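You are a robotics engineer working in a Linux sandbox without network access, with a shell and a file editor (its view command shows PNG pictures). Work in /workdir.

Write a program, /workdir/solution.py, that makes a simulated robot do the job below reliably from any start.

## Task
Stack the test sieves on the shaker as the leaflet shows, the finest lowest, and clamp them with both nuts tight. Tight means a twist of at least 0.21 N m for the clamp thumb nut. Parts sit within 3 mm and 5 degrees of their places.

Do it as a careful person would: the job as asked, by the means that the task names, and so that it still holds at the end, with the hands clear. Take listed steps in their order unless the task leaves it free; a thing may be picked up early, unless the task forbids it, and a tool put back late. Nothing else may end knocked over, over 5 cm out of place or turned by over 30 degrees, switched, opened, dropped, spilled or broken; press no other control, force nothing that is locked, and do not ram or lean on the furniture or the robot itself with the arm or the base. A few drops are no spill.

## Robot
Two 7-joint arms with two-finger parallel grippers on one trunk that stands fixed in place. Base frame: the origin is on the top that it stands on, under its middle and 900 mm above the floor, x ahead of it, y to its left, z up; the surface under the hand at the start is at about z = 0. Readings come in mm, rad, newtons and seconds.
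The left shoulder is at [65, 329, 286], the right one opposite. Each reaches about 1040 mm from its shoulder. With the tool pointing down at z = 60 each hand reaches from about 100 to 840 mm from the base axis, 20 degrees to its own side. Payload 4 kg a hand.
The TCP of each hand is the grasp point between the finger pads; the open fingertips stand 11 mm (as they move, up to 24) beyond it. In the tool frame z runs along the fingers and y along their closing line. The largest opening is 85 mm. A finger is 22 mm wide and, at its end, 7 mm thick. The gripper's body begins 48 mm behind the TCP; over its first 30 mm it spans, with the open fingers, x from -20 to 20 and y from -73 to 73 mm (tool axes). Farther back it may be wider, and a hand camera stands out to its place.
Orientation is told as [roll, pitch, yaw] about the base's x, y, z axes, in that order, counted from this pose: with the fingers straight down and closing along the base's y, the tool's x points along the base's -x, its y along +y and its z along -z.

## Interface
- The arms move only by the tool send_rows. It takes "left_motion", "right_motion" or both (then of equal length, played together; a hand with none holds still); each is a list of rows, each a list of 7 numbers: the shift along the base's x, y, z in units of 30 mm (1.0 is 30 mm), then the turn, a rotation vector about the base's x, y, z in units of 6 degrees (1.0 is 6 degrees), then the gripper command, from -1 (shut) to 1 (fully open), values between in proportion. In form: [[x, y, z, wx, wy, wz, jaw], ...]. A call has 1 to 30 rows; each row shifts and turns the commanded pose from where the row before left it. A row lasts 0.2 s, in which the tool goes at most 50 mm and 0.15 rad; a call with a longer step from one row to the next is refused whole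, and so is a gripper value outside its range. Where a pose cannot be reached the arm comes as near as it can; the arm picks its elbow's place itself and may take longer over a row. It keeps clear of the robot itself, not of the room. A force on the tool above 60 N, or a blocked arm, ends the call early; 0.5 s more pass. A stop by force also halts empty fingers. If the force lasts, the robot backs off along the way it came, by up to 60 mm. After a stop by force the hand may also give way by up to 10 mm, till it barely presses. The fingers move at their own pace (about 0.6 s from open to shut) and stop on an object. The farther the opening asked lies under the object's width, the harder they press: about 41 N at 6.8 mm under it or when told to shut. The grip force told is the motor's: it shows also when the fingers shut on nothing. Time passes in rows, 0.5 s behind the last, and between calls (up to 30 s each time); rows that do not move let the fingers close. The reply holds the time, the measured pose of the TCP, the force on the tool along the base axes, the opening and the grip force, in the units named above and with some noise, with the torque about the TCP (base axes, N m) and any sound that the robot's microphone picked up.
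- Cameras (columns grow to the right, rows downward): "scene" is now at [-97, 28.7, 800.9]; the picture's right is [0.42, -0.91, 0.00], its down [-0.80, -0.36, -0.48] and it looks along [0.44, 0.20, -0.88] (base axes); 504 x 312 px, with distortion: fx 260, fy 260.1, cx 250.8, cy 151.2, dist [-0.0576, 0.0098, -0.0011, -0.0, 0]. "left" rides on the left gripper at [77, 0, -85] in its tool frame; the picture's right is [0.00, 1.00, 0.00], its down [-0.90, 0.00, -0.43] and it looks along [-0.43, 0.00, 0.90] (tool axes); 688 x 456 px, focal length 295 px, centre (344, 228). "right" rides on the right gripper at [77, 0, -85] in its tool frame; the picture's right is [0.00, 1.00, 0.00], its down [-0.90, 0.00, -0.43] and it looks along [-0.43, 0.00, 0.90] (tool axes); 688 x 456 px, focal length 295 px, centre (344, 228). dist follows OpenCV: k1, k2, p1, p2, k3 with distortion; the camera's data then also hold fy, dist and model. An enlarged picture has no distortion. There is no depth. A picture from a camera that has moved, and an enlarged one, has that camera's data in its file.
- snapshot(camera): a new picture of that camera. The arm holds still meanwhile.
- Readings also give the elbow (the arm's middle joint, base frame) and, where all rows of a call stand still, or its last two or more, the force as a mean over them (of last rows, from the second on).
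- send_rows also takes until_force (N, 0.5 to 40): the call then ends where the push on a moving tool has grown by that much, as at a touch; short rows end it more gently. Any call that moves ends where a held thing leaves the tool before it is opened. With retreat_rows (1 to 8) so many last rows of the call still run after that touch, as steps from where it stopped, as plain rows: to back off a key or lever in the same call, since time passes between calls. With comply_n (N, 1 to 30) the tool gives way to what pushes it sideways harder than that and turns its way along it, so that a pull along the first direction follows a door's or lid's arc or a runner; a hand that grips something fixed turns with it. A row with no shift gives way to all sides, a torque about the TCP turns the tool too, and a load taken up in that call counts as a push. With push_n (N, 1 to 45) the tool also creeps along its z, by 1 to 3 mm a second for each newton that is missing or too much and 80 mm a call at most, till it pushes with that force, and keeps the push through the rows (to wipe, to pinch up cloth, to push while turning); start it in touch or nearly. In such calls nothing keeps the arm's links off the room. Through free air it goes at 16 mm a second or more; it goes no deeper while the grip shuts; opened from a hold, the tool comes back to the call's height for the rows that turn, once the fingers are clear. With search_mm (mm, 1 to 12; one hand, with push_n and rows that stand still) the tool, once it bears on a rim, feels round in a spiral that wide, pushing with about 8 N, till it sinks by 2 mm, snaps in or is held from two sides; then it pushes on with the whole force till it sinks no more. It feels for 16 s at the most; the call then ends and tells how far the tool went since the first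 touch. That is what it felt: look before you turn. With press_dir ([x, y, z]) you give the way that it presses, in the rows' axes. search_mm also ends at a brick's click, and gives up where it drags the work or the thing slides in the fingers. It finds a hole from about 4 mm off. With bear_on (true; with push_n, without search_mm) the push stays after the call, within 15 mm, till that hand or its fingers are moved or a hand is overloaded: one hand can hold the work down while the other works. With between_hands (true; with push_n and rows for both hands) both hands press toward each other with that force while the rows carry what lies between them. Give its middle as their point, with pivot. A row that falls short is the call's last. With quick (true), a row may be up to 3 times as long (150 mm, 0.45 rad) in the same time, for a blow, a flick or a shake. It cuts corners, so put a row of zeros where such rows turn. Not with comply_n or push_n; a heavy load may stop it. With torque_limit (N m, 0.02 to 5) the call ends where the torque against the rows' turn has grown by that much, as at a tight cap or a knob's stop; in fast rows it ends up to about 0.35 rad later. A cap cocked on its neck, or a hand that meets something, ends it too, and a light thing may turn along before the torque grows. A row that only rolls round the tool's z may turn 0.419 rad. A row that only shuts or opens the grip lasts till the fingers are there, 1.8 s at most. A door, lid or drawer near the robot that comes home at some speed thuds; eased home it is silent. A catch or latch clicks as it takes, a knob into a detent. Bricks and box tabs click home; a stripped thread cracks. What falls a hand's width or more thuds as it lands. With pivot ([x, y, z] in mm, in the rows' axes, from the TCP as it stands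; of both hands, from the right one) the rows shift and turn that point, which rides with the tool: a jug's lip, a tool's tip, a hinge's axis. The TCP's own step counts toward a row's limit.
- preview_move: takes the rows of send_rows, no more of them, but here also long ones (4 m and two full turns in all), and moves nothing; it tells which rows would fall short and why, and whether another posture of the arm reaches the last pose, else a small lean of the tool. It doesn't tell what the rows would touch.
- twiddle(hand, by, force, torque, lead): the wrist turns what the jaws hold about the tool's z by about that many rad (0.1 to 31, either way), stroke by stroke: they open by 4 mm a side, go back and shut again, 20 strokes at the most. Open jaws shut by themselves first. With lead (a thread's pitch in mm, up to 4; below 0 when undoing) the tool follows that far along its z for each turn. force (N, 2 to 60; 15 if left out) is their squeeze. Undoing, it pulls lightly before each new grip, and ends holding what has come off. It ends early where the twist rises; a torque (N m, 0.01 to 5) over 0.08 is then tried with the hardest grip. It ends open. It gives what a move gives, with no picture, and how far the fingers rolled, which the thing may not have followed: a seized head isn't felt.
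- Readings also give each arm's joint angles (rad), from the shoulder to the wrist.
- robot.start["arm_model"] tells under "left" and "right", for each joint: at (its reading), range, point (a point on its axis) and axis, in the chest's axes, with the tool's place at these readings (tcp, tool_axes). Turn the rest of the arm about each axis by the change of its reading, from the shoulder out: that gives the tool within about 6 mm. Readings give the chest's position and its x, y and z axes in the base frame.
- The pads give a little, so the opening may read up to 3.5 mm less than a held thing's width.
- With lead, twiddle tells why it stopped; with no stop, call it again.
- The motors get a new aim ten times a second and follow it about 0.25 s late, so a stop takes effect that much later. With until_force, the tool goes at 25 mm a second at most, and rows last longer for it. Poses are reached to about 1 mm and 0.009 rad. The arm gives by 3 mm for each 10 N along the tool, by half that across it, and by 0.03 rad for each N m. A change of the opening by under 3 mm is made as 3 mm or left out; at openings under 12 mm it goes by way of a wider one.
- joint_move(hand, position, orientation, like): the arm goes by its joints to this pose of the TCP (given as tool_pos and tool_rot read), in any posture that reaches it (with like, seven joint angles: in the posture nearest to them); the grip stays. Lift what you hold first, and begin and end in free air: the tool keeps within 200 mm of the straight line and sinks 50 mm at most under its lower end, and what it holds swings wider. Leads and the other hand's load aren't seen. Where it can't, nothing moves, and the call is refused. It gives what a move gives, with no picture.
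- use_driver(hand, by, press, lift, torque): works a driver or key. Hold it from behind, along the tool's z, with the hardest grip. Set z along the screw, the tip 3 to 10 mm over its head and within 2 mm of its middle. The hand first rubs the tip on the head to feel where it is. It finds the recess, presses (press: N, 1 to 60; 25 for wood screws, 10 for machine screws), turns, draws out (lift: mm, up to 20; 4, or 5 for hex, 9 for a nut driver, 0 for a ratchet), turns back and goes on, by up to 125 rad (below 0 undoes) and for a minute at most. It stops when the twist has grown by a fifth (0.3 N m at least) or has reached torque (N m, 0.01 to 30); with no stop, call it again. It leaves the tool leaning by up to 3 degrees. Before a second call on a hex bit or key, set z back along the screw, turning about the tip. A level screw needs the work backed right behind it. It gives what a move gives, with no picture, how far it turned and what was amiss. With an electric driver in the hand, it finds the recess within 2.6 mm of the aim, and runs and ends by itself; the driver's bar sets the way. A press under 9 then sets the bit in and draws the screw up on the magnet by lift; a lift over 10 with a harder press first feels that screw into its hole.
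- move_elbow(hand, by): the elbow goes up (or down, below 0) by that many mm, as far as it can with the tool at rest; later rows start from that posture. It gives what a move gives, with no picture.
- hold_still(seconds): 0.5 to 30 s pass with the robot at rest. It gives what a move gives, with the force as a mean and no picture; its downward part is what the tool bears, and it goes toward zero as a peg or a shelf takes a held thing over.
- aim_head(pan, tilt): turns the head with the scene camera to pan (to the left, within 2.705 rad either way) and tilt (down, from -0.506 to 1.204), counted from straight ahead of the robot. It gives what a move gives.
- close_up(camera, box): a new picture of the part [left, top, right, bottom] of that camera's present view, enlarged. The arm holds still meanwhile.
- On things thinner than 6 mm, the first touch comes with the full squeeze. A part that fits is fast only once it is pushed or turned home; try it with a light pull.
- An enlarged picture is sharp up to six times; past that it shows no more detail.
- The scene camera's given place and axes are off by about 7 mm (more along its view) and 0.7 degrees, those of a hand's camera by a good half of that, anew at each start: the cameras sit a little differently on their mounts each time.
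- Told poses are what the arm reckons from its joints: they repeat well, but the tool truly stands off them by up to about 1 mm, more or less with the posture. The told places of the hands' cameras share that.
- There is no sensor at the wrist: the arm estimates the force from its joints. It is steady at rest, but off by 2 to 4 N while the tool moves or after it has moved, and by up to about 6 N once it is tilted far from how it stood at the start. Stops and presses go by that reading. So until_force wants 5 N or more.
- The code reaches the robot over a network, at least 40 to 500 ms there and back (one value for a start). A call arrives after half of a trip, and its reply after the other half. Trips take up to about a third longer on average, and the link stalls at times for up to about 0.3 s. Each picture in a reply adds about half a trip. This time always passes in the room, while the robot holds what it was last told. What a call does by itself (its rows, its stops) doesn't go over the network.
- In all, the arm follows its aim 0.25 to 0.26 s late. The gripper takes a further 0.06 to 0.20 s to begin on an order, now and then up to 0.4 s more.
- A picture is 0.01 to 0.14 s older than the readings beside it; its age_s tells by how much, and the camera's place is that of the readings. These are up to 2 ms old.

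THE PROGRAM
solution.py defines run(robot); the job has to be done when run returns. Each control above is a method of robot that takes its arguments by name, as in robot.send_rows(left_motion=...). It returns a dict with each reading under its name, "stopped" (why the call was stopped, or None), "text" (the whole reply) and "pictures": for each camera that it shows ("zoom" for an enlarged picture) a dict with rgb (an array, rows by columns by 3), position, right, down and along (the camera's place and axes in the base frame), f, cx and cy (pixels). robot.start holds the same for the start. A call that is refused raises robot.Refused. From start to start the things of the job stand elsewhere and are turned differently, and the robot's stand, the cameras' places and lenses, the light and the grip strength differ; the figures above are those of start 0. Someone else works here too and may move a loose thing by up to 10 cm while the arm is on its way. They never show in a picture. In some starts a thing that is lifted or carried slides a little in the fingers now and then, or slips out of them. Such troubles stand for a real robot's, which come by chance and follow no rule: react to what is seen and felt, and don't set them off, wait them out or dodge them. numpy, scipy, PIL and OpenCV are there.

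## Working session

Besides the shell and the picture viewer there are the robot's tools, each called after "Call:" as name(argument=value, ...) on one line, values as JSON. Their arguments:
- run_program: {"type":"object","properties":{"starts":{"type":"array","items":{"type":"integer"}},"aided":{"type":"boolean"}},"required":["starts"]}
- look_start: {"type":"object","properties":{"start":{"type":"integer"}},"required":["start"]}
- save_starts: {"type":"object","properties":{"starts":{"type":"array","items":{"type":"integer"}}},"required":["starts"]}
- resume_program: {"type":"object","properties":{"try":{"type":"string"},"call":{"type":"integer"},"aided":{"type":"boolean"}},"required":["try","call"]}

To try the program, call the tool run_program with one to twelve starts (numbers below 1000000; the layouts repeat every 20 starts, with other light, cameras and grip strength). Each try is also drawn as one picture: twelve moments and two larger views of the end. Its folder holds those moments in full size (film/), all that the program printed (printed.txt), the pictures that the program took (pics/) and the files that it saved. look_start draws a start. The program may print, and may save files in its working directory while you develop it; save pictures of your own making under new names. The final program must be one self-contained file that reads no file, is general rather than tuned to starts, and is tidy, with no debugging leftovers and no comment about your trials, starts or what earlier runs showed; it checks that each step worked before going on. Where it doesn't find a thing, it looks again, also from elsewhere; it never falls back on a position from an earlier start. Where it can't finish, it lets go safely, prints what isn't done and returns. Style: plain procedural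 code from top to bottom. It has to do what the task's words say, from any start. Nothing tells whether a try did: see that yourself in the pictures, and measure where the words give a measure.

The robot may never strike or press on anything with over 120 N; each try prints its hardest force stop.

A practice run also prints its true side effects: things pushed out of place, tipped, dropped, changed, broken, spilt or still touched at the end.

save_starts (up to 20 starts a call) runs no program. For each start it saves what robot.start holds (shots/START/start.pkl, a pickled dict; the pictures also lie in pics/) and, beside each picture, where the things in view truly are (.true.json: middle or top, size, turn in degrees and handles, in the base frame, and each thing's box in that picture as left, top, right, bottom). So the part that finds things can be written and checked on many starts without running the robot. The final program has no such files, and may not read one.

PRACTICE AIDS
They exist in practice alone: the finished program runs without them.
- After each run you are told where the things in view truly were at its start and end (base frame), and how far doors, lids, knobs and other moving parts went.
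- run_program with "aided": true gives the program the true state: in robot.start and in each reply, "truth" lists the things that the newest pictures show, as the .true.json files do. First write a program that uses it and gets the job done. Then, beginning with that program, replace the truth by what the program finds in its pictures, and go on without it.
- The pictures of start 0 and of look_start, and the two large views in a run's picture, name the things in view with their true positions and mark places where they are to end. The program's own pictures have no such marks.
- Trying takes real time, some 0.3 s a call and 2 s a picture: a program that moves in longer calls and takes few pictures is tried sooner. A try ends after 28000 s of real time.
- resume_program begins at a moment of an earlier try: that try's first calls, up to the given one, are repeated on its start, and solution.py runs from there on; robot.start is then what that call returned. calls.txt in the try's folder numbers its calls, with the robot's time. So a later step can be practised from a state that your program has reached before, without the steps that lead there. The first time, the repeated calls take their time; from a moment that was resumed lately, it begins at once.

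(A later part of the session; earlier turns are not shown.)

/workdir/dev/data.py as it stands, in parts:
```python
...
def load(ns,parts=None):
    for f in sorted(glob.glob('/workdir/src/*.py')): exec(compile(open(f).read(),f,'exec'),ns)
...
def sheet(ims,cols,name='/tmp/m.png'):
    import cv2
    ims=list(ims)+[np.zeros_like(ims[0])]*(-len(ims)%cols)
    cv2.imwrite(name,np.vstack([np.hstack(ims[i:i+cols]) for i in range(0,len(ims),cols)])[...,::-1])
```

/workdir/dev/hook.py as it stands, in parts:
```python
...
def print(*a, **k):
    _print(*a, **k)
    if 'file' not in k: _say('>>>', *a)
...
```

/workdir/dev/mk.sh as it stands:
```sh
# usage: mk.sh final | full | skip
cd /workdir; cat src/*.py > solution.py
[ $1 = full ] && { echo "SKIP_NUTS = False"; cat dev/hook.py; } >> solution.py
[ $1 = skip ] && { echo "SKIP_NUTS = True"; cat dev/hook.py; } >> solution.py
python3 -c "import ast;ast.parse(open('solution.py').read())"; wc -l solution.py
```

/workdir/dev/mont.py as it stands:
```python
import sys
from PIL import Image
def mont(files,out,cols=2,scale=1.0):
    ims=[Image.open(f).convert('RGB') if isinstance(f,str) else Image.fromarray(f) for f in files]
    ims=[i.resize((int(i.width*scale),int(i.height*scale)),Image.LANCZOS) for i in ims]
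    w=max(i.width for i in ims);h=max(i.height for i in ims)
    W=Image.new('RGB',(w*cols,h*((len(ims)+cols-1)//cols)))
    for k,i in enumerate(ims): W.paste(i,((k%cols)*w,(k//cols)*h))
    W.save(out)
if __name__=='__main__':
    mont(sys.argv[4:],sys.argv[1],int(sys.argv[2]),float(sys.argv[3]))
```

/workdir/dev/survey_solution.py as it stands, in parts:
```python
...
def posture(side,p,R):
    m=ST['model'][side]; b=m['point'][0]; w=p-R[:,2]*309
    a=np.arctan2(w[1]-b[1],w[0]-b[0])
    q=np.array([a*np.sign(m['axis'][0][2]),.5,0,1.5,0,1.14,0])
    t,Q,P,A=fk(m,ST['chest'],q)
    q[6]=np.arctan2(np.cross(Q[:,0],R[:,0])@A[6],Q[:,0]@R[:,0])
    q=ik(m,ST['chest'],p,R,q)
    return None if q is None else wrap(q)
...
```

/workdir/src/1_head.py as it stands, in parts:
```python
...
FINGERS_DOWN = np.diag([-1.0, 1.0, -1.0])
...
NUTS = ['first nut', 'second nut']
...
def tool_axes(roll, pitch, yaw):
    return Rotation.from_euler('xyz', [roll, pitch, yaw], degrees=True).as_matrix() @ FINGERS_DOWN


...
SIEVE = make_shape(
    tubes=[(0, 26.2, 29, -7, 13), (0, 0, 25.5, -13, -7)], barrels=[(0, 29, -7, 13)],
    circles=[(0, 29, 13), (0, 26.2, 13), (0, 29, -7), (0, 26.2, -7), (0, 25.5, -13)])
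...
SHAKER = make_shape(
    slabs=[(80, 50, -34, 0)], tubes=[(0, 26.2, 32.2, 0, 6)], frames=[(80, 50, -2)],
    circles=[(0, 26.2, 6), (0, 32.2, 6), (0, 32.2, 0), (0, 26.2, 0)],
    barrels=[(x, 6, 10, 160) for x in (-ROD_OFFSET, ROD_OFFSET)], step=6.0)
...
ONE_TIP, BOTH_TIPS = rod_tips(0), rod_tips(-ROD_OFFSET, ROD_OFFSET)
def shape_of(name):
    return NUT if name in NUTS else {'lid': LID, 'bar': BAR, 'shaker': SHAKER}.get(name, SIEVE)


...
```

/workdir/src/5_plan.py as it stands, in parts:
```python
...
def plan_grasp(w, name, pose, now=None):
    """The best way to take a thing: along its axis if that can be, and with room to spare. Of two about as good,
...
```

View /workdir/runs/011_start20/sheet0.jpg

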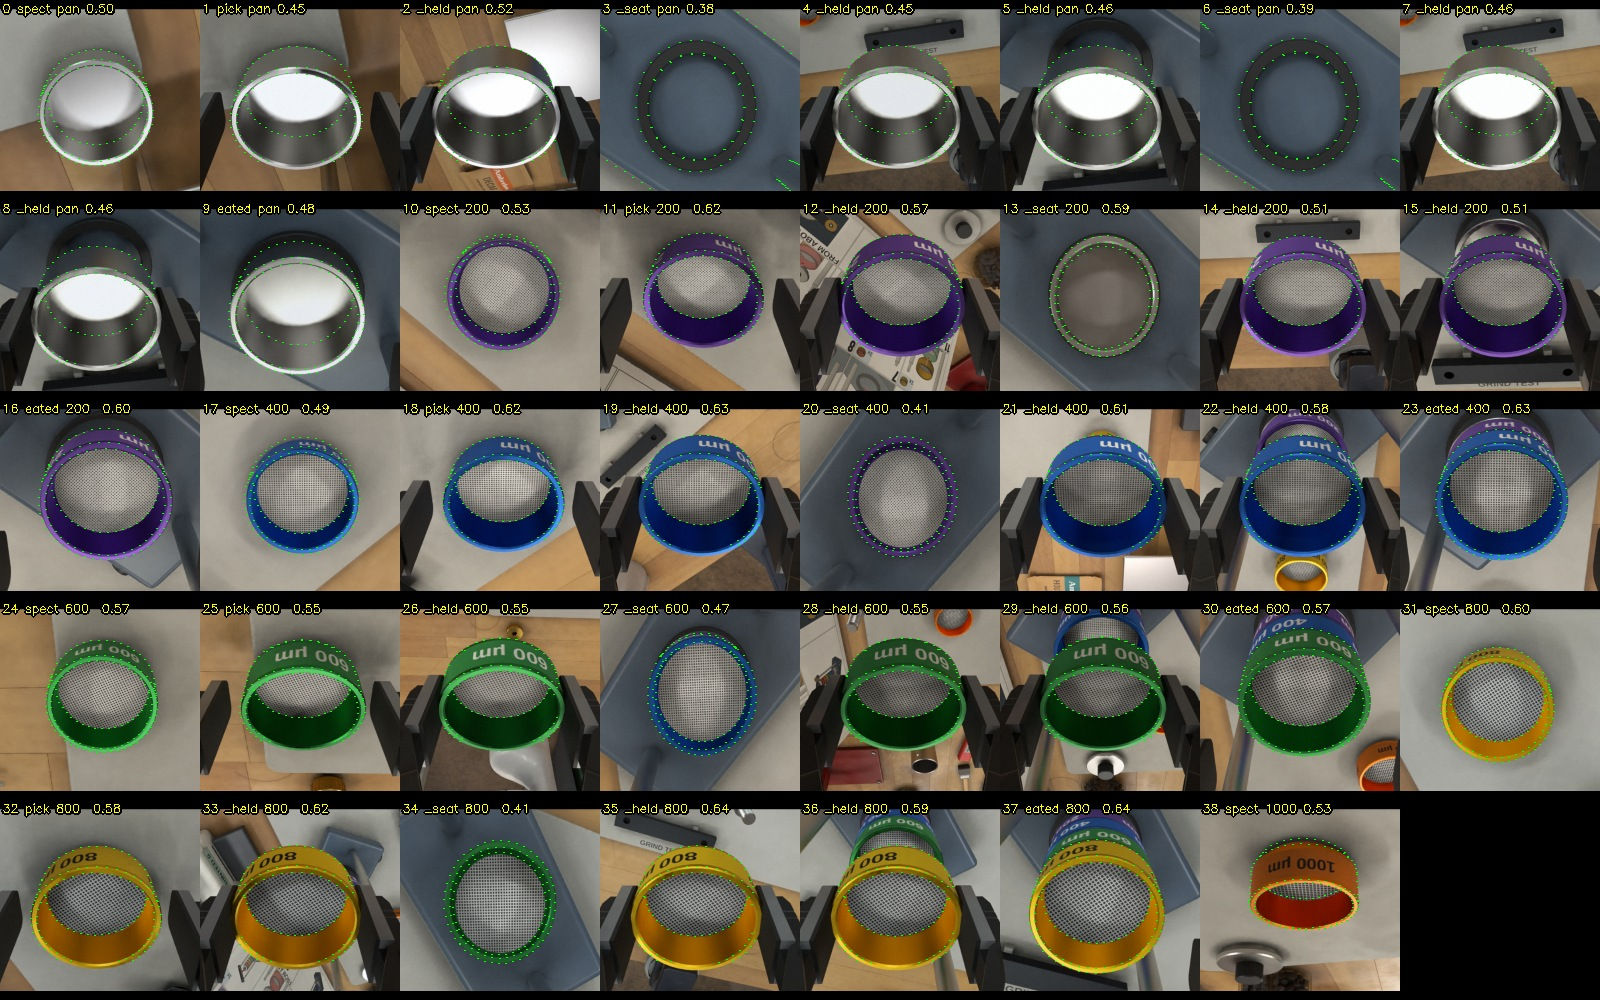

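```bash
cd /workdir && sed -n '220,230p' runs/011_start20/calls.txt | cut -c1-330; ls runs/011_start20/film; grep -v "measure_held\|plan_plac" runs/011_start38/log.txt | cut -c1-170 | sed -n '8,40p'
```

```text
220 426.6 s send_rows
221 427.6 s send_rows
222 427.6 s close_up
223 430.3 s send_rows
224 436.5 s joint_move
225 437.6 s hold_still
226 440.2 s joint_move
227 441.2 s hold_still
228 443.1 s joint_move
229 444.2 s hold_still
230 446.4 s joint_move
00_0s.png
01_17s.png
02_42s.png
03_68s.png
04_137s.png
05_167s.png
06_198s.png
07_240s.png
08_283s.png
09_336s.png
10_416s.png
11_469s.png
   176 c80 check_seated pan #6 q 0.49 at [354.9  32.9  57.7] tilt 0.6 err [ 0.9 -0.1 -1.3] true tilt 0
   176 c80 plan_grasp 200 um sieve left slant 0 lean 0
   203 c87 inspect 200 um sieve #7 q 0.47 at [364.4 181.6  25. ] tilt 0.0 err [-0.6  1.6  0. ] true tilt 0
   203 c87 plan_grasp 200 um sieve left slant 0 lean 0
   214 c95 pick 200 um sieve #8 q 0.60 at [365.2 181.   23.9] tilt 0.3 err [ 80.2 -17.   -1.1] true tilt 0 held [-0.7  0.  16.8] lean 0.3 open 56.7
   222 c100 measure_seat 200 um sieve #10 q 0.53 at [354.1  33.1  58.2] tilt 0.0 
   231 c106 lower_into 200 um sieve above -4.0 F [-1.6  1.   4.1]
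   237 c112 check_seated 200 um sieve #13 q 0.60 at [354.3  33.5  76.4] tilt 0.4 err [-0.7  0.5 -2.6] true tilt 0
   237 >>> Trouble: the 200 um sieve does not sit right
   237 c112 plan_grasp 200 um sieve right slant 0 lean 0
   264 c119 inspect 200 um sieve #14 q 0.54 at [355.8  32.8  77.5] tilt 0.0 err [ 0.8 -0.2 -1.5] true tilt 0
   264 c119 plan_grasp 200 um sieve right slant 0 lean 0
   274 c127 pick 200 um sieve #15 q 0.62 at [354.2  32.7  76.7] tilt 1.2 err [ 81.2 152.7  51.7] true tilt 0 held [-1.8  0.  16.6] lean 1.1 open 56.7
   287 c132 measure_seat 200 um sieve #17 q 0.55 at [354.7  32.8  58.4] tilt 0.0 
   295 c138 lower_into 200 um sieve above -4.0 F [-1.7  0.4  4.9]
   301 c144 check_seated 200 um sieve #20 q 0.61 at [355.3  33.1  76.3] tilt 0.6 err [ 1.3  0.1 -2.7] true tilt 0
   301 >>> Trouble: the 200 um sieve does not sit right
   301 c144 plan_grasp 200 um sieve right slant 1 lean 0
   310 c149 inspect 200 um sieve #21 q 0.60 at [355.   33.2  77.2] tilt 0.0 err [ 1.   0.2 -1.8] true tilt 0
   310 c149 plan_grasp 200 um sieve right slant 0 lean 0
   321 c157 pick 200 um sieve #22 q 0.56 at [354.7  32.4  77.4] tilt 1.0 err [ 81.7 152.4  52.4] true tilt 0 held [-0.7 -0.  15.4] lean 1.0 open 57.3
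   328 c162 measure_seat 200 um sieve #24 q 0.54 at [354.7  33.   58.4] tilt 0.0 
   337 c168 lower_into 200 um sieve above -4.0 F [2.3 1.5 4. ]
   343 c174 check_seated 200 um sieve #27 q 0.55 at [355.2  32.9  76.4] tilt 0.5 err [ 1.2 -0.1 -2.6] true tilt 0
   343 >>> Trouble: the 200 um sieve does not sit right
   343 c174 plan_grasp 200 um sieve right slant 1 lean 0
   361 c179 inspect 200 um sieve #28 q 0.50 at [354.5  32.7  77.4] tilt 0.0 err [ 0.5 -0.3 -1.6] true tilt 0
   361 c179 plan_grasp 200 um sieve right slant 0 lean 0
   372 c187 pick 200 um sieve #29 q 0.53 at [354.4  33.2  77.8] tilt 0.7 err [ 81.4 153.2  52.8] true tilt 0 held [-0.2  0.  15.7] lean 0.6 open 57.6
   376 c192 measure_seat 200 um sieve #31 q 0.55 at [354.5  32.6  58.4] tilt 0.0 
   385 c198 lower_into 200 um sieve above -4.0 F [1.  4.3 3.9]
   390 c204 check_seated 200 um sieve #34 q 0.59 at [354.6  32.7  76.4] tilt 0.7 err [-0.4  0.7 -2.6] true tilt 0
   390 >>> Trouble: the 200 um sieve does not sit right
```

View /workdir/runs/011_start20/film.png

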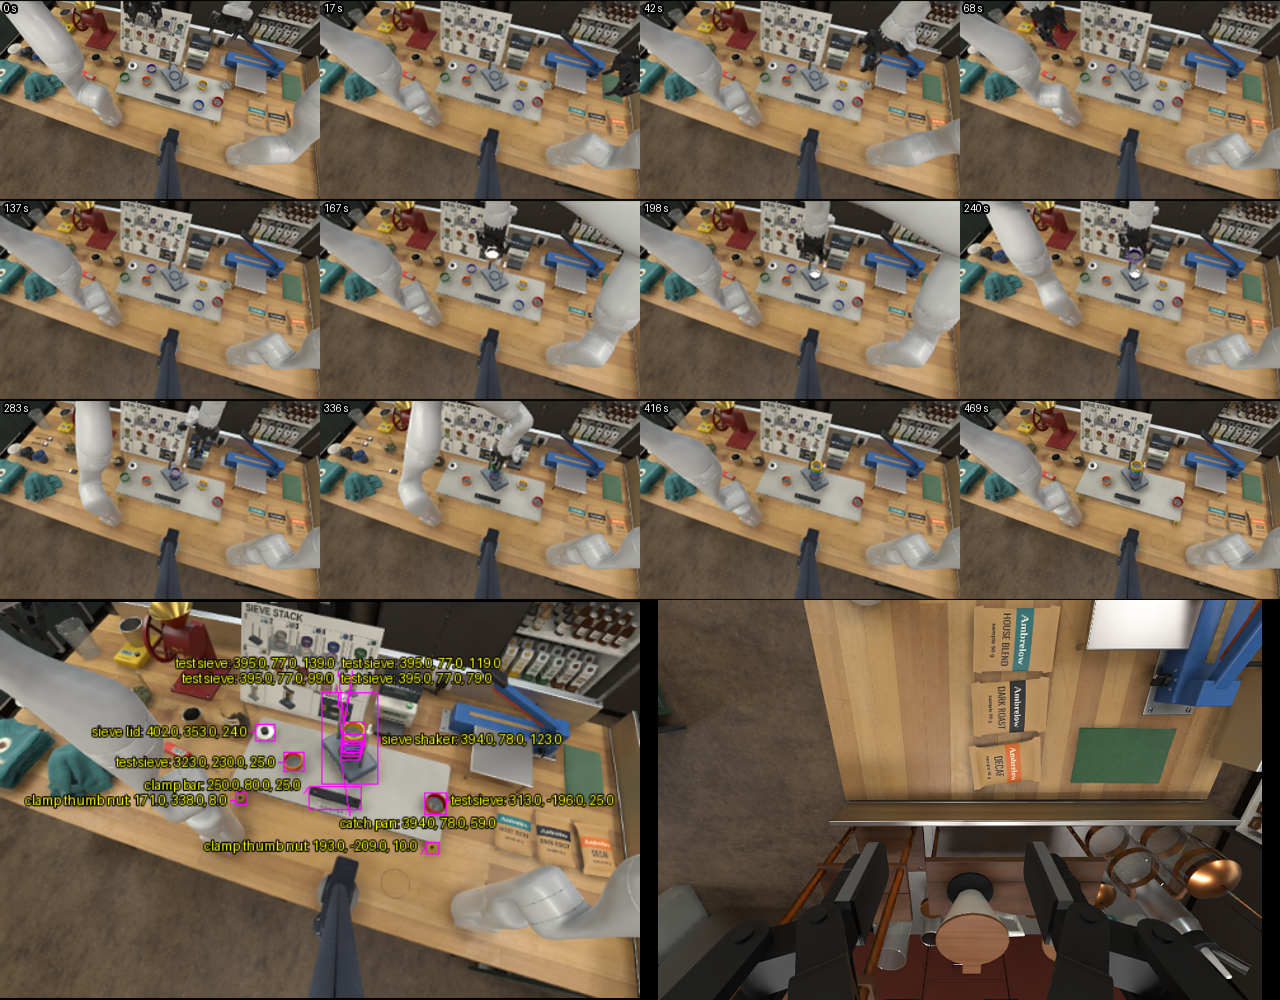

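```bash
cd /workdir && cat > solution.py <<'E'
import numpy as np
def show(r):
    print({k:v for k,v in r.items() if k.startswith('right') or k=='stopped'})
def run(robot):
    show(robot.start)
    robot.aim_head(pan=-1.2,tilt=0.6); robot.snapshot(camera='scene')
    robot.aim_head(pan=-1.6,tilt=0.1); robot.snapshot(camera='scene')
    robot.aim_head(pan=1.4,tilt=0.3); robot.snapshot(camera='scene')
E
python3 - <<'E'
import sys; sys.path.insert(0,'dev')
from data import *
load(globals())
R=pickle.load(open('runs/011_start20/rec.pkl','rb'))
r=R['rec'][-1]; w=r['w']; w['clutter']=R['surveys'][0]['clutter']
p=plan_grasp(w,r['name'],r['pose']); print(p['hand'],p['way'][0][1],posture(w,'right',*p['way'][0]), np.degrees(Rotation.from_matrix(p['way'][0][0]@FINGERS_DOWN).as_euler('xyz')))
print(posture(w,'right',tool_axes(0,0,-90),np.array([220.,-570,470])),w['shoulder'])
E
```

```text
right [324.25 229.11 330.  ] (array([ 1.13,  0.84,  0.  ,  0.5 , -0.  ,  1.8 ,  0.55]), np.float64(0.1526791760336188)) [ -0.    0.  -83.5]
(array([-0.98, -0.04,  0.  ,  1.38, -0.  ,  1.81,  2.55]), np.float64(0.16396640891645076)) {'right': array([  60. , -330.1,  285.8]), 'left': array([ 60. , 329.9, 285.8])}
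```

Call:
resume_program(try="011_start20", call=227)

```text
start 20: the program ran to its end; ended at 448 s after 6 calls; force stops 0; side effects: none; picture: runs/012_start20/film.png
truly, at the start (base frame, mm): sieve shaker middle [394.0, 78.0, 123.0], turned -131.0 degrees; catch pan middle [435.0, -227.0, 25.0], turned 67.0 degrees; test sieve middle [415.0, 230.0, 25.0], turned -90.0 degrees; test sieve middle [262.0, -96.0, 25.0], turned 136.0 degrees; test sieve middle [307.0, 364.0, 25.0], turned -157.0 degrees; test sieve middle [394.0, -94.0, 25.0], turned 12.0 degrees; test sieve middle [323.0, 230.0, 25.0], turned -10.0 degrees; test sieve middle [313.0, -196.0, 25.0], turned -81.0 degrees; sieve lid middle [402.0, 353.0, 24.0], turned -119.0 degrees; clamp bar middle [250.0, 80.0, 25.0], turned -90.0 degrees; clamp thumb nut middle [171.0, 338.0, 8.0], turned 24.0 degrees; clamp thumb nut middle [193.0, -209.0, 10.0], turned 27.0 degrees; print key middle [593.0, -60.0, 79.0], slid to -0.0 (shut 0.0, open 3.0); label printer cover middle [661.0, -20.0, 91.0], turned to -0.0 degrees (shut 0.0, open 95.0); sieve stack leaflet middle [606.0, 281.0, 133.0], turned -90.0 degrees; label printer middle [610.0, -20.0, 51.0], turned -90.0 degrees
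truly, at the end (base frame, mm): sieve shaker middle [394.0, 78.0, 123.0], turned -131.0 degrees; catch pan middle [394.0, 78.0, 59.0], turned -18.0 degrees; test sieve middle [395.0, 77.0, 79.0], turned 42.0 degrees; test sieve middle [395.0, 77.0, 99.0], turned -91.0 degrees; test sieve middle [395.0, 77.0, 119.0], turned 109.0 degrees; test sieve middle [395.0, 77.0, 139.0], turned 142.0 degrees; test sieve middle [323.0, 230.0, 25.0], turned -10.0 degrees; test sieve middle [313.0, -196.0, 25.0], turned -81.0 degrees; sieve lid middle [402.0, 353.0, 24.0], turned -119.0 degrees; clamp bar middle [250.0, 80.0, 25.0], turned -90.0 degrees; clamp thumb nut middle [193.0, -209.0, 10.0], turned 27.0 degrees; sealer jaw middle [640.0, -351.0, 160.0], turned to -24.0 degrees (shut -24.0, open 0.0)
truly, parts that move: print key slides from 0 (shut) to 3 (open) mm: -0 at the start, -0 to -0 on the way, -0 at the end; label printer cover turns from 0 (shut) to 95 (open) degrees: -0 at the start, -0 to -0 on the way, -0 at the end; sealer jaw turns from -24 (shut) to 0 (open) degrees: -24 at the start, -24 to -24 on the way, -24 at the end; sealer timer dial turns from 0 (shut) to 100 (open) degrees: 0 at the start, 0 to 0 on the way, 0 at the end
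{'stopped': None, 'right_tool_pos': [359.4, -407.1, 486.2], 'right_tool_rot': [0.113, 0.073, -1.202], 'right_contact_force': [0.4, 0.5, 1.5], 'right_mean force': [0.53, 0.47, 1.4], 'right_torque': [-0.09, 0.27, 0.16], 'right_opening': 66.1, 'right_gripper_force': 0.1, 'right_joint angles': [-0.572, -0.01, -0.182, 1.302, -0.136, 1.815, 2.29], 'right_elbow': [53.0, -332.1, 707.1]}
```

```bash
cd /workdir && ls runs/012_start20/pics; python3 dev/mont.py /tmp/m.png 3 1 $(ls runs/012_start20/pics/*scene.png | tail -6); cat dev/kin.py; grep -n "^22[3-9] \|^23" runs/011_start20/calls.txt | head -20
```

```text
261_scene.json
261_scene.png
263_scene.json
263_scene.png
265_scene.json
265_scene.png
import numpy as np, pickle, time
from scipy.spatial.transform import Rotation as Rot
R0=np.diag([-1.,1,-1])
def ori(roll=0,pitch=0,yaw=0):
    return Rot.from_euler('xyz',[roll,pitch,yaw],degrees=True).as_matrix()@R0
def rotv(v):
    a=np.linalg.norm(v)
    if a<1e-12: return np.eye(3)
    x,y,z=v/a; K=np.array([[0,-z,y],[z,0,-x],[-y,x,0]])
    return np.eye(3)+np.sin(a)*K+(1-np.cos(a))*K@K
def fk(m,chest,q):
    R=np.eye(3);t=np.array(chest,float);P=[];A=[]
    for k in range(7):
        p=np.array(m['point'][k]);a=np.array(m['axis'][k])
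        P.append(R@p+t);A.append(R@a)
        Q=rotv(a/np.linalg.norm(a)*(q[k]-m['at'][k]))
        t=t+R@(p-Q@p);R=R@Q
    return R@m['tcp']+t,R@np.array(m['tool_axes']).T,np.array(P),np.array(A)
def wrap(a): return (a+np.pi)%(2*np.pi)-np.pi
def ik(m,chest,p,R,q):
    q=np.array(q,float)
    for it in range(60):
        t,Q,P,A=fk(m,chest,q)
        e=np.r_[(p-t)/300,Rot.from_matrix(R@Q.T).as_rotvec()]
        if np.linalg.norm(e)<1e-3: return q
        J=np.r_[np.cross(A,t-P).T/300,A.T]; J[:,2]=0
        d=J.T@np.linalg.solve(J@J.T+1e-3*np.eye(6),e)
        q+=d*min(1,0.5/np.abs(d).max())
    return None
23:23 40.7 s hold_still
223:223 430.3 s send_rows
224:224 436.5 s joint_move
225:225 437.6 s hold_still
226:226 440.2 s joint_move
227:227 441.2 s hold_still
228:228 443.1 s joint_move
229:229 444.2 s hold_still
230:230 446.4 s joint_move
231:231 447.4 s hold_still
232:232 449.3 s joint_move
233:233 450.4 s hold_still
234:234 453.3 s joint_move
235:235 454.4 s hold_still
236:236 457.4 s joint_move
237:237 458.5 s hold_still
238:238 460.9 s joint_move
239:239 462.0 s hold_still
```

View /tmp/m.png

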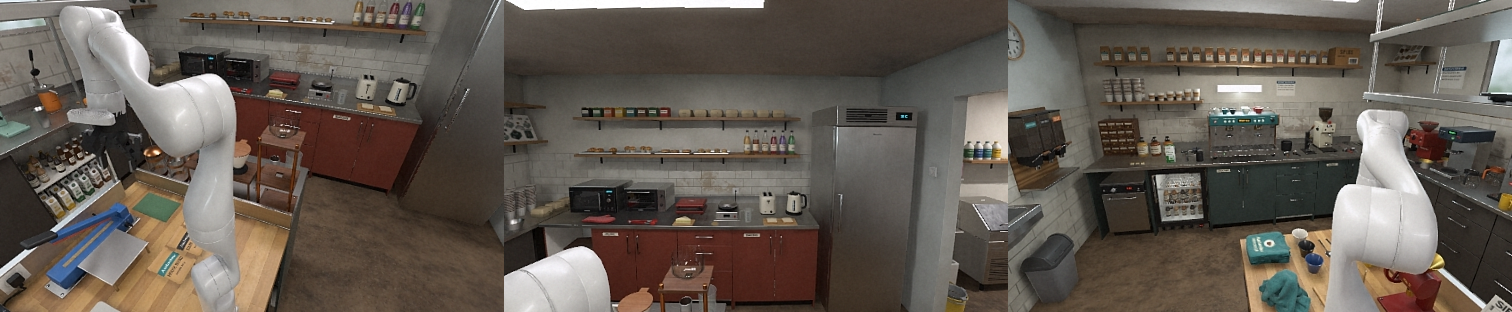

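```bash
cd /workdir && cat > solution.py <<'E'
import numpy as np
def run(robot):
    for pan,tilt in ((-0.7,0.0),(0,0.0),(0.7,0),(-0.6,-0.4),(0,-0.45),(0.6,-0.4)):
        robot.aim_head(pan=pan,tilt=tilt); robot.snapshot(camera='scene')
    print(robot.snapshot(camera='scene')['pictures']['scene']['position'])
E
```

```text
(no output)
```

Call:
resume_program(try="011_start20", call=227)

```text
start 20: the program ran to its end; ended at 452 s after 13 calls; force stops 0; side effects: none; picture: runs/013_start20/film.png
truly, at the start (base frame, mm): sieve shaker middle [394.0, 78.0, 123.0], turned -131.0 degrees; catch pan middle [435.0, -227.0, 25.0], turned 67.0 degrees; test sieve middle [415.0, 230.0, 25.0], turned -90.0 degrees; test sieve middle [262.0, -96.0, 25.0], turned 136.0 degrees; test sieve middle [307.0, 364.0, 25.0], turned -157.0 degrees; test sieve middle [394.0, -94.0, 25.0], turned 12.0 degrees; test sieve middle [323.0, 230.0, 25.0], turned -10.0 degrees; test sieve middle [313.0, -196.0, 25.0], turned -81.0 degrees; sieve lid middle [402.0, 353.0, 24.0], turned -119.0 degrees; clamp bar middle [250.0, 80.0, 25.0], turned -90.0 degrees; clamp thumb nut middle [171.0, 338.0, 8.0], turned 24.0 degrees; clamp thumb nut middle [193.0, -209.0, 10.0], turned 27.0 degrees; print key middle [593.0, -60.0, 79.0], slid to -0.0 (shut 0.0, open 3.0); label printer cover middle [661.0, -20.0, 91.0], turned to -0.0 degrees (shut 0.0, open 95.0); sieve stack leaflet middle [606.0, 281.0, 133.0], turned -90.0 degrees; label printer middle [610.0, -20.0, 51.0], turned -90.0 degrees
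truly, at the end (base frame, mm): test sieve middle [313.0, -196.0, 25.0], turned -81.0 degrees; sieve lid middle [402.0, 353.0, 24.0], turned -119.0 degrees; clamp thumb nut middle [193.0, -209.0, 10.0], turned 27.0 degrees; sealer jaw middle [640.0, -351.0, 160.0], turned to -24.0 degrees (shut -24.0, open 0.0)
truly, parts that move: print key slides from 0 (shut) to 3 (open) mm: -0 at the start, -0 to -0 on the way, -0 at the end; label printer cover turns from 0 (shut) to 95 (open) degrees: -0 at the start, -0 to -0 on the way, -0 at the end; sealer jaw turns from -24 (shut) to 0 (open) degrees: -24 at the start, -24 to -24 on the way, -24 at the end
[-93.5  45.5 936. ]
```

```bash
cd /workdir && python3 dev/mont.py /tmp/m.png 3 1 $(ls runs/013_start20/pics/*scene.png | head -6)
```

```text
(no output)
```

View /tmp/m.png

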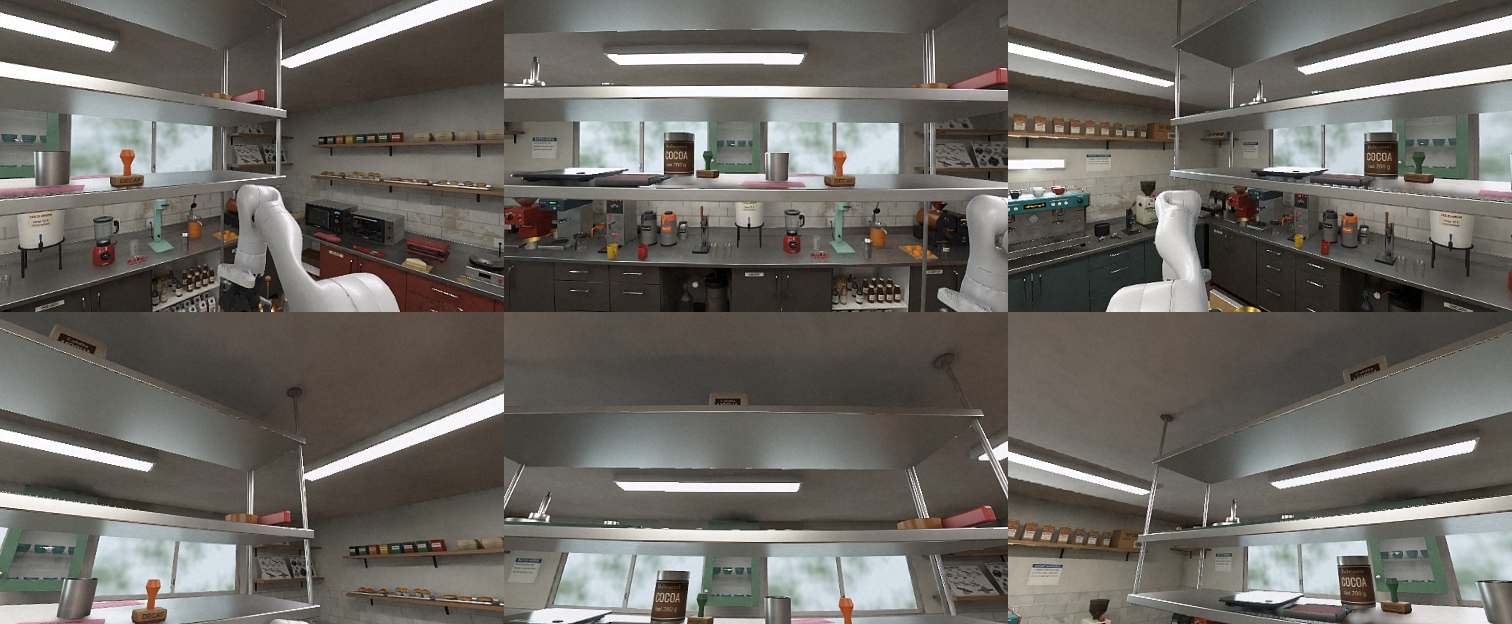

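```bash
cd /workdir
grep "lower_into" runs/011_start38/log.txt | awk '{print $4,$(NF-6),$(NF-5),$(NF-4),$(NF-3)}' | tr '\n' ';' | cut -c1-900; echo; grep -n "1200 um sieve has been" runs/011_start38/log.txt; grep -v "plan_plac" runs/011_start38/log.txt | cut -c1-175 | awk '/plan_grasp 1200/{f=1} f' | head -24;  grep -v "plan_plac" runs/011_start38/log.txt | cut -c1-175 | awk '/plan_grasp lid/{f=1} f' | head -32; tail -32 runs/011_start38/log.txt | cut -c1-175; ls runs/011_start38
```

```text
pan pan above -0.8 F;200 sieve above -4.0 F;200 sieve above -4.0 F;200 above -4.0 F [2.3;200 sieve above -4.0 F;200 sieve above -2.2 F;400 sieve above -4.0 F;400 sieve above -1.4 F;600 sieve above -4.0 F;800 sieve above -4.0 F;1000 sieve above -4.0 F;1200 sieve above -4.0 F;1200 sieve above -4.0 F;1200 sieve above -4.0 F;1200 sieve above -4.0 F;lid lid above -4.0 F;bar above -4.0 F [1.3;bar bar above -1.9 F;bar bar above -1.7 F;bar bar above -4.0 F;bar bar above -4.0 F;bar bar above -1.3 F;first nut above 1.6 F;second above -0.4 F [;

132:   725 >>> Trouble: the 1200 um sieve has been moved
   699 c389 plan_grasp 1200 um sieve left slant 4 lean 0
   719 c396 inspect 1200 um sieve #77 q 0.46 at [ 279.2 -267.6   28.3] tilt 27.9 err [1.2 2.4 3.3] true tilt 0
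   719 c396 plan_grasp 1200 um sieve left slant 9 lean 20
   725 c400 pick 1200 um sieve #78 q 0.20 at [ 278.5 -266.8   29.1] tilt 28.8 err [0.5 3.2 4.1] true tilt 0
   725 >>> Trouble: the 1200 um sieve has been moved
   820 c448 survey  1200 [ 278. -270.   25.] 3 | bar [200.  30.  22.] 1 | lid [372. 305.  25.] 1 | firs [ 136. -276.   14.] 91 | seco [158. 311.  20.] 4
   820 c448 plan_grasp 1200 um sieve left slant 3 lean 0
   861 c455 inspect 1200 um sieve #79 q 0.48 at [ 278.8 -268.4   25.4] tilt 179.2 err [0.8 1.6 0.4] true tilt 0
   861 c455 plan_grasp 1200 um sieve left slant 10 lean 170
   872 c463 pick 1200 um sieve #80 q 0.56 at [ 278.4 -268.9   29.3] tilt 179.8 err [ -14.6  -12.9 -288.7] true tilt 1 held [ 1.7 -0.   7.3] lean 169.4 open 57.9
   872 c464 measure_held 1200 um sieve #81 q 0.60 at [ 292.8 -255.6  323.9] tilt 179.1 err [-0.2  0.4  5.9] true tilt 1 held [2.3 0.2 6.5] lean 169.2 open 57.9
   872 c464 set_down 1200 um sieve 
   872 >>> Trouble: the left arm cannot go there: it found no way there; nothing moved
   872 c464 set_down 1200 um sieve 
   872 >>> While backing off: the left arm cannot go there: it found no way there; nothing moved
   872 c464 set_down 1200 um sieve 
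   872 >>> While backing off: the left arm cannot go there: it found no way there; nothing moved
   966 c510 survey  1200 [ 297. -258.   27.] 5 | bar [200.  30.  23.] 1 | lid [372. 305.  24.] 2 | firs [157. 311.  19.] 5 | seco [ 138. -276.   14.] 88
   966 c510 plan_grasp 1200 um sieve left slant 5 lean 0
  1013 c517 inspect 1200 um sieve #82 q 0.54 at [ 295.8 -257.3   28.1] tilt 26.6 err [-1.2  1.7  3.1] true tilt 0
  1013 c517 plan_grasp 1200 um sieve right slant 27 lean 0
  1035 c525 inspect 1200 um sieve #83 q 0.56 at [ 297.4 -258.2   25. ] tilt 0.0 err [0.4 0.8 0. ] true tilt 0
  1035 c525 plan_grasp 1200 um sieve left slant 0 lean 0
  1058 c533 inspect 1200 um sieve #84 q 0.50 at [ 297.8 -257.9   25. ] tilt 0.0 err [0.8 1.1 0. ] true tilt 0
  1225 c650 plan_grasp lid left slant 2 lean 0
  1251 c657 inspect lid #112 q 0.29 at [372.7 307.1  27.4] tilt 2.2 err [-0.3  2.1  3.4] true tilt 0
  1251 c657 pick lid 
  1251 >>> Trouble: the lid is not where it was seen
  1354 c704 survey  bar [200.  30.  23.] 1 | lid [371. 305.  24.] 4 | firs [157. 311.  20.] 5 | seco [ 138. -276.   14.] 87
  1354 c704 plan_grasp lid left slant 4 lean 0
  1391 c711 inspect lid #113 q 0.35 at [372.9 302.1  29.5] tilt 0.0 err [-0.1 -2.9  5.5] true tilt 0
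  1391 c711 plan_grasp lid left slant 0 lean 0
  1402 c719 pick lid #114 q 0.35 at [372.5 304.5  24.4] tilt 2.1 err [   0.5   -0.5 -275.6] true tilt 0 held [-2.1  0.  29.6] lean 2.2 open 24.0
  1402 c720 measure_held lid #115 q 0.47 at [371.9 304.5 299.1] tilt 3.1 err [-0.1 -0.5 -0.9] true tilt 0 held [-3.2  0.3 31.5] lean 3.2 open 24.0
  1407 c724 measure_seat lid #116 q 0.45 at [357.6  34.1 178. ] tilt 0.0 
  1407 c725 measure_held lid #117 q 0.45 at [384.8 111.1 259.7] tilt 1.8 err [-0.2  0.1 -0.3] true tilt 3 held [-3.2  0.4 31.1] lean 5.0 open 24.0
  1410 c728 measure_held lid #118 q 0.41 at [357.3  33.6 221.6] tilt 4.8 err [-0.7  0.6 -1.4] true tilt 5 held [-3.1  0.4 32.3] lean 0.3 open 24.0
  1415 c730 lower_into lid above -4.0 F [2.5 2.2 3.8]
  1422 c736 check_seated lid #119 q 0.47 at [357.3  33.9 196.8] tilt 2.6 err [-0.7 -0.1 -1.2] true tilt 0
  1422 c736 plan_grasp bar right slant 1 lean 0
  1440 c743 inspect bar #120 q 0.79 at [200.5  30.   22.5] tilt 0.0 err [ 0.5  0.  -2.5] true tilt 0
  1440 c743 plan_grasp bar right slant 0 lean 0
  1449 c751 pick bar #121 q 0.77 at [200.4  30.1  23.6] tilt 1.0 err [   0.4    1.1 -288.4] true tilt 0 held [-0.8 -0.  20.1] lean 1.1 open 26.1
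  1449 c752 measure_held bar #122 q 0.79 at [200.9  28.7 309.3] tilt 1.1 err [ 0.9 -0.3 -2.7] true tilt 1 held [-0.7  0.1 20.9] lean 1.0 open 26.1
  1454 c757 measure_seat bar #123 q 0.66 at [354.9  33.2 233.8] tilt 0.0 
  1454 c758 measure_held bar #124 q 0.72 at [283.7  31.8 272.5] tilt 0.5 err [ 0.7 -0.2 -2.5] true tilt 1 held [-0.8  0.2 21.4] lean 0.7 open 26.1
  1456 c761 measure_held bar #125 q 0.73 at [355.   32.9 256.4] tilt 0.4 err [ 1.  -0.1 -2.6] true tilt 0 held [-0.7  0.2 21.3] lean 0.6 open 26.1
  1466 c764 lower_into bar above -4.0 F [1.3 1.8 3. ]
  1471 c770 check_seated bar #126 q 0.66 at [353.6  32.  212.6] tilt 0.5 err [-0.4 -2.  -3.4] true tilt 0
  1471 >>> Trouble: the bar does not sit right
  1471 c770 plan_grasp bar left slant 0 lean 0
  1489 c777 inspect bar #127 q 0.75 at [353.8  34.4 213.3] tilt 0.0 err [-0.2  0.4 -2.7] true tilt 0
  1489 c777 plan_grasp bar left slant 0 lean 0
  1497 c785 pick bar #128 q 0.79 at [354.1  34.3 213.5] tilt 0.4 err [   1.1    0.3 -112.5] true tilt 0 held [ 0.6  0.  20.9] lean 0.3 open 26.1
  1497 c786 measure_held bar #129 q 0.74 at [352.2  33.9 323.7] tilt 0.3 err [-0.8 -0.1 -2.3] true tilt 0 held [ 0.8  0.3 21. ] lean 0.4 open 26.1
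  1510 c791 measure_seat bar #130 q 0.62 at [354.2  33.6 233.4] tilt 0.0 
  1805 c961 pick first nut #164 q 0.56 at [154.8 311.1  16.1] tilt 2.0 err [ -25.2   79.1 -293.9] true tilt 0 held [ 6.7 -0.  22.2] lean 18.3 open 29.7
  1805 c962 measure_held first nut #165 q 0.52 at [176.6 232.6 307. ] tilt 2.4 err [-3.4 -0.4 -3. ] true tilt 0 held [ 6.4  0.1 22.3] lean 17.7 open 29.7
  1805 c962 plan_placing first nut none
  1823 c971 set_down first nut 
  1823 c971 plan_grasp first nut left slant 0 lean 0
  1842 c978 inspect first nut #166 q 0.52 at [ 246.3 -104.9   19.5] tilt 0.0 err [-0.7  1.1 -0.5] true tilt 0
  1842 c978 plan_grasp first nut left slant 0 lean 0
  1853 c986 pick first nut #167 q 0.57 at [ 246.7 -103.9   17.7] tilt 1.4 err [108.7 171.1   2.7] true tilt 90 held [-0.6 -0.  22. ] lean 1.2 open 29.7
  1853 c987 measure_held first nut #168 q 0.59 at [ 245.8 -103.1  307.1] tilt 0.8 err [-0.2  2.9 -2.9] true tilt 0 held [-1.9  0.3 23.4] lean 0.9 open 29.7
  1853 c987 plan_placing first nut ok
  1860 c991 measure_seat first nut #169 q 0.67 at [388.6  79.7 235. ] tilt 0.0 
  1860 c992 measure_held first nut #170 q 0.51 at [309.8  75.  271.5] tilt 3.6 err [-3.2 -0.  -4.5] true tilt 0 held [-2.9  0.4 24.9] lean 2.8 open 29.7
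  1863 c995 measure_held first nut #171 q 0.51 at [389.1  80.2 259.6] tilt 0.6 err [-2.9  0.2 -5.4] true tilt 3 held [-2.9  0.2 24.9] lean 2.6 open 29.1
  1868 c997 lower_into first nut above 1.6 F [-0.4  0.2  1.4]
  1871 c1001 plan_grasp second nut left slant 15 lean 100
  1878 c1006 inspect second nut #172 q 0.45 at [ 129.4 -277.5    4.4] tilt 90.0 err [ -8.6  -2.5 -10.6] true tilt 90
  1878 c1006 plan_grasp second nut left slant 20 lean 70
  1888 c1014 pick second nut #173 q 0.22 at [ 128.5 -276.9    4.7] tilt 96.4 err [ -9.5  -1.9 -10.3] true tilt 90 held [-5.8 -0.  26.5] lean 76.2 open 29.1
  1888 c1015 measure_held second nut #174 q 0.56 at [ 169.1 -270.5  314.4] tilt 90.5 err [ 31.1   4.5 299.4] true tilt 90 held [-4.7  0.3 19.2] lean 70.5 open 29.1
  1888 c1015 plan_placing second nut none
  1914 c1024 set_down second nut 
  1914 c1024 plan_grasp second nut left slant 0 lean 0
  1929 c1029 inspect second nut #175 q 0.56 at [ 212.3 -128.2   19.5] tilt 0.0 err [ 74.3 146.8   4.5] true tilt 90
  1929 c1029 plan_grasp second nut left slant 0 lean 0
  1940 c1037 pick second nut #176 q 0.62 at [ 209.4 -128.8   12.4] tilt 1.0 err [ 71.4 146.2  -2.6] true tilt 90 held [-2.8 -0.  27.4] lean 0.9 open 29.1
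  1940 c1038 measure_held second nut #177 q 0.53 at [ 209.4 -127.8  303.5] tilt 0.9 err [ 71.4 147.2 288.5] true tilt 90 held [-3.1  0.2 27.9] lean 0.9 open 29.1
  1940 c1038 plan_placing second nut ok
  1947 c1042 measure_seat second nut #178 q 0.70 at [319.  -13.1 234.9] tilt 0.0 
  1947 c1043 measure_held second nut #179 q 0.55 at [272.5  51.  268.9] tilt 0.5 err [-174.5   63.   252.9] true tilt 93 held [-3.2  0.3 27.7] lean 0.5 open 29.1
  1951 c1046 measure_held second nut #180 q 0.56 at [319.5 -13.4 261. ] tilt 0.2 err [-127.5   -1.4  245. ] true tilt 93 held [-3.   0.3 27.6] lean 0.8 open 29.1
  1957 c1048 lower_into second nut above -0.4 F [ 1.6 -0.8  2.7]
  1969 >>> The sieves are stacked and both nuts are tight.
calls.txt
film
film.png
log.txt
pics
printed.txt
rec.pkl
sheet0.jpg
sheet1.jpg
sheet2.jpg
sheet3.jpg
sheet4.jpg
solution.py
```

```bash
cd /workdir && cat > dev/rec.py <<'E'
import sys; sys.path.insert(0,'/workdir/dev')
from data import *
import cv2
KIND={'pan':'catch pan','lid':'sieve lid','bar':'clamp bar','first nut':'clamp thumb nut','second nut':'clamp thumb nut','shaker':'sieve shaker'}
def unpack(ns,d):
    v=dict(d); v['rgb']=cv2.imdecode(d['png'],1).astype(np.float32)
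    v['log']=cv2.GaussianBlur(np.log(v['rgb']+25),(0,0),0.6 if v['f']<500 else 1.2)
    m=np.r_[v['told'][0].T@(v['eye']-v['told'][1]),ns['Rotation'].from_matrix(v['told'][0].T@v['axes']).as_rotvec()]
    return ns['mount_view'](v,m)
def true_of(name,t,truth):
    c=[x for x in truth or [] if x['name']==KIND.get(name,'test sieve')]
    return min(c,key=lambda x:np.linalg.norm(t-x['centre'])) if c else None
def big(ns,shape,pose,v,size=400,dots=True):
    R,t=pose; s=v['rgb'].shape[0]/2; c=np.array(v['rgb'].shape[1::-1])/2; k=2*s/size
    im=cv2.warpAffine(v['rgb'],np.array([[k,0,c[0]-s],[0,k,c[1]-s]]),(size,size),flags=cv2.WARP_INVERSE_MAP|cv2.INTER_CUBIC).clip(0,255).astype(np.uint8)
    P,_,seen=ns['outline'](shape,(v['eye']-t)[None]@R); W=(P[0]@R.T+t)[seen[0]]
    if dots:
        for u,ok in zip((ns['project'](v,W)-c+s)/k,ns['shows'](v,W)):
            if ok: cv2.circle(im,(int(round(u[0])),int(round(u[1]))),1,(0,255,0),-1)
    return im
E
cat > dev/show.py <<'E'
import sys; sys.path.insert(0,'/workdir/dev')
from rec import *
load(globals())
ims=[]
for a in sys.argv[2:]:
    if a.startswith('runs'): R=pickle.load(open(a+'/rec.pkl','rb'))['rec']; continue
    r=R[int(a)]; n=r['name']; sh=shape_of(n)
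    if r['fn']=='measure_seat': sh=ONE_TIP if n in NUTS else BOTH_TIPS if n=='bar' else SHAKER if n=='pan' else SIEVE
    im=big(globals(),sh,r['pose'],unpack(globals(),r['views'][-1]),int(sys.argv[1])); cv2.putText(im,a,(3,14),0,.5,(255,255,0)); ims.append(im)
sheet(ims,min(len(ims),1600//int(sys.argv[1])))
E
python3 dev/show.py 320 runs/011_start38 77 79 82 112 113 114 115 119 120 125 126 164 169 171 172
```

```text
(no output)
```

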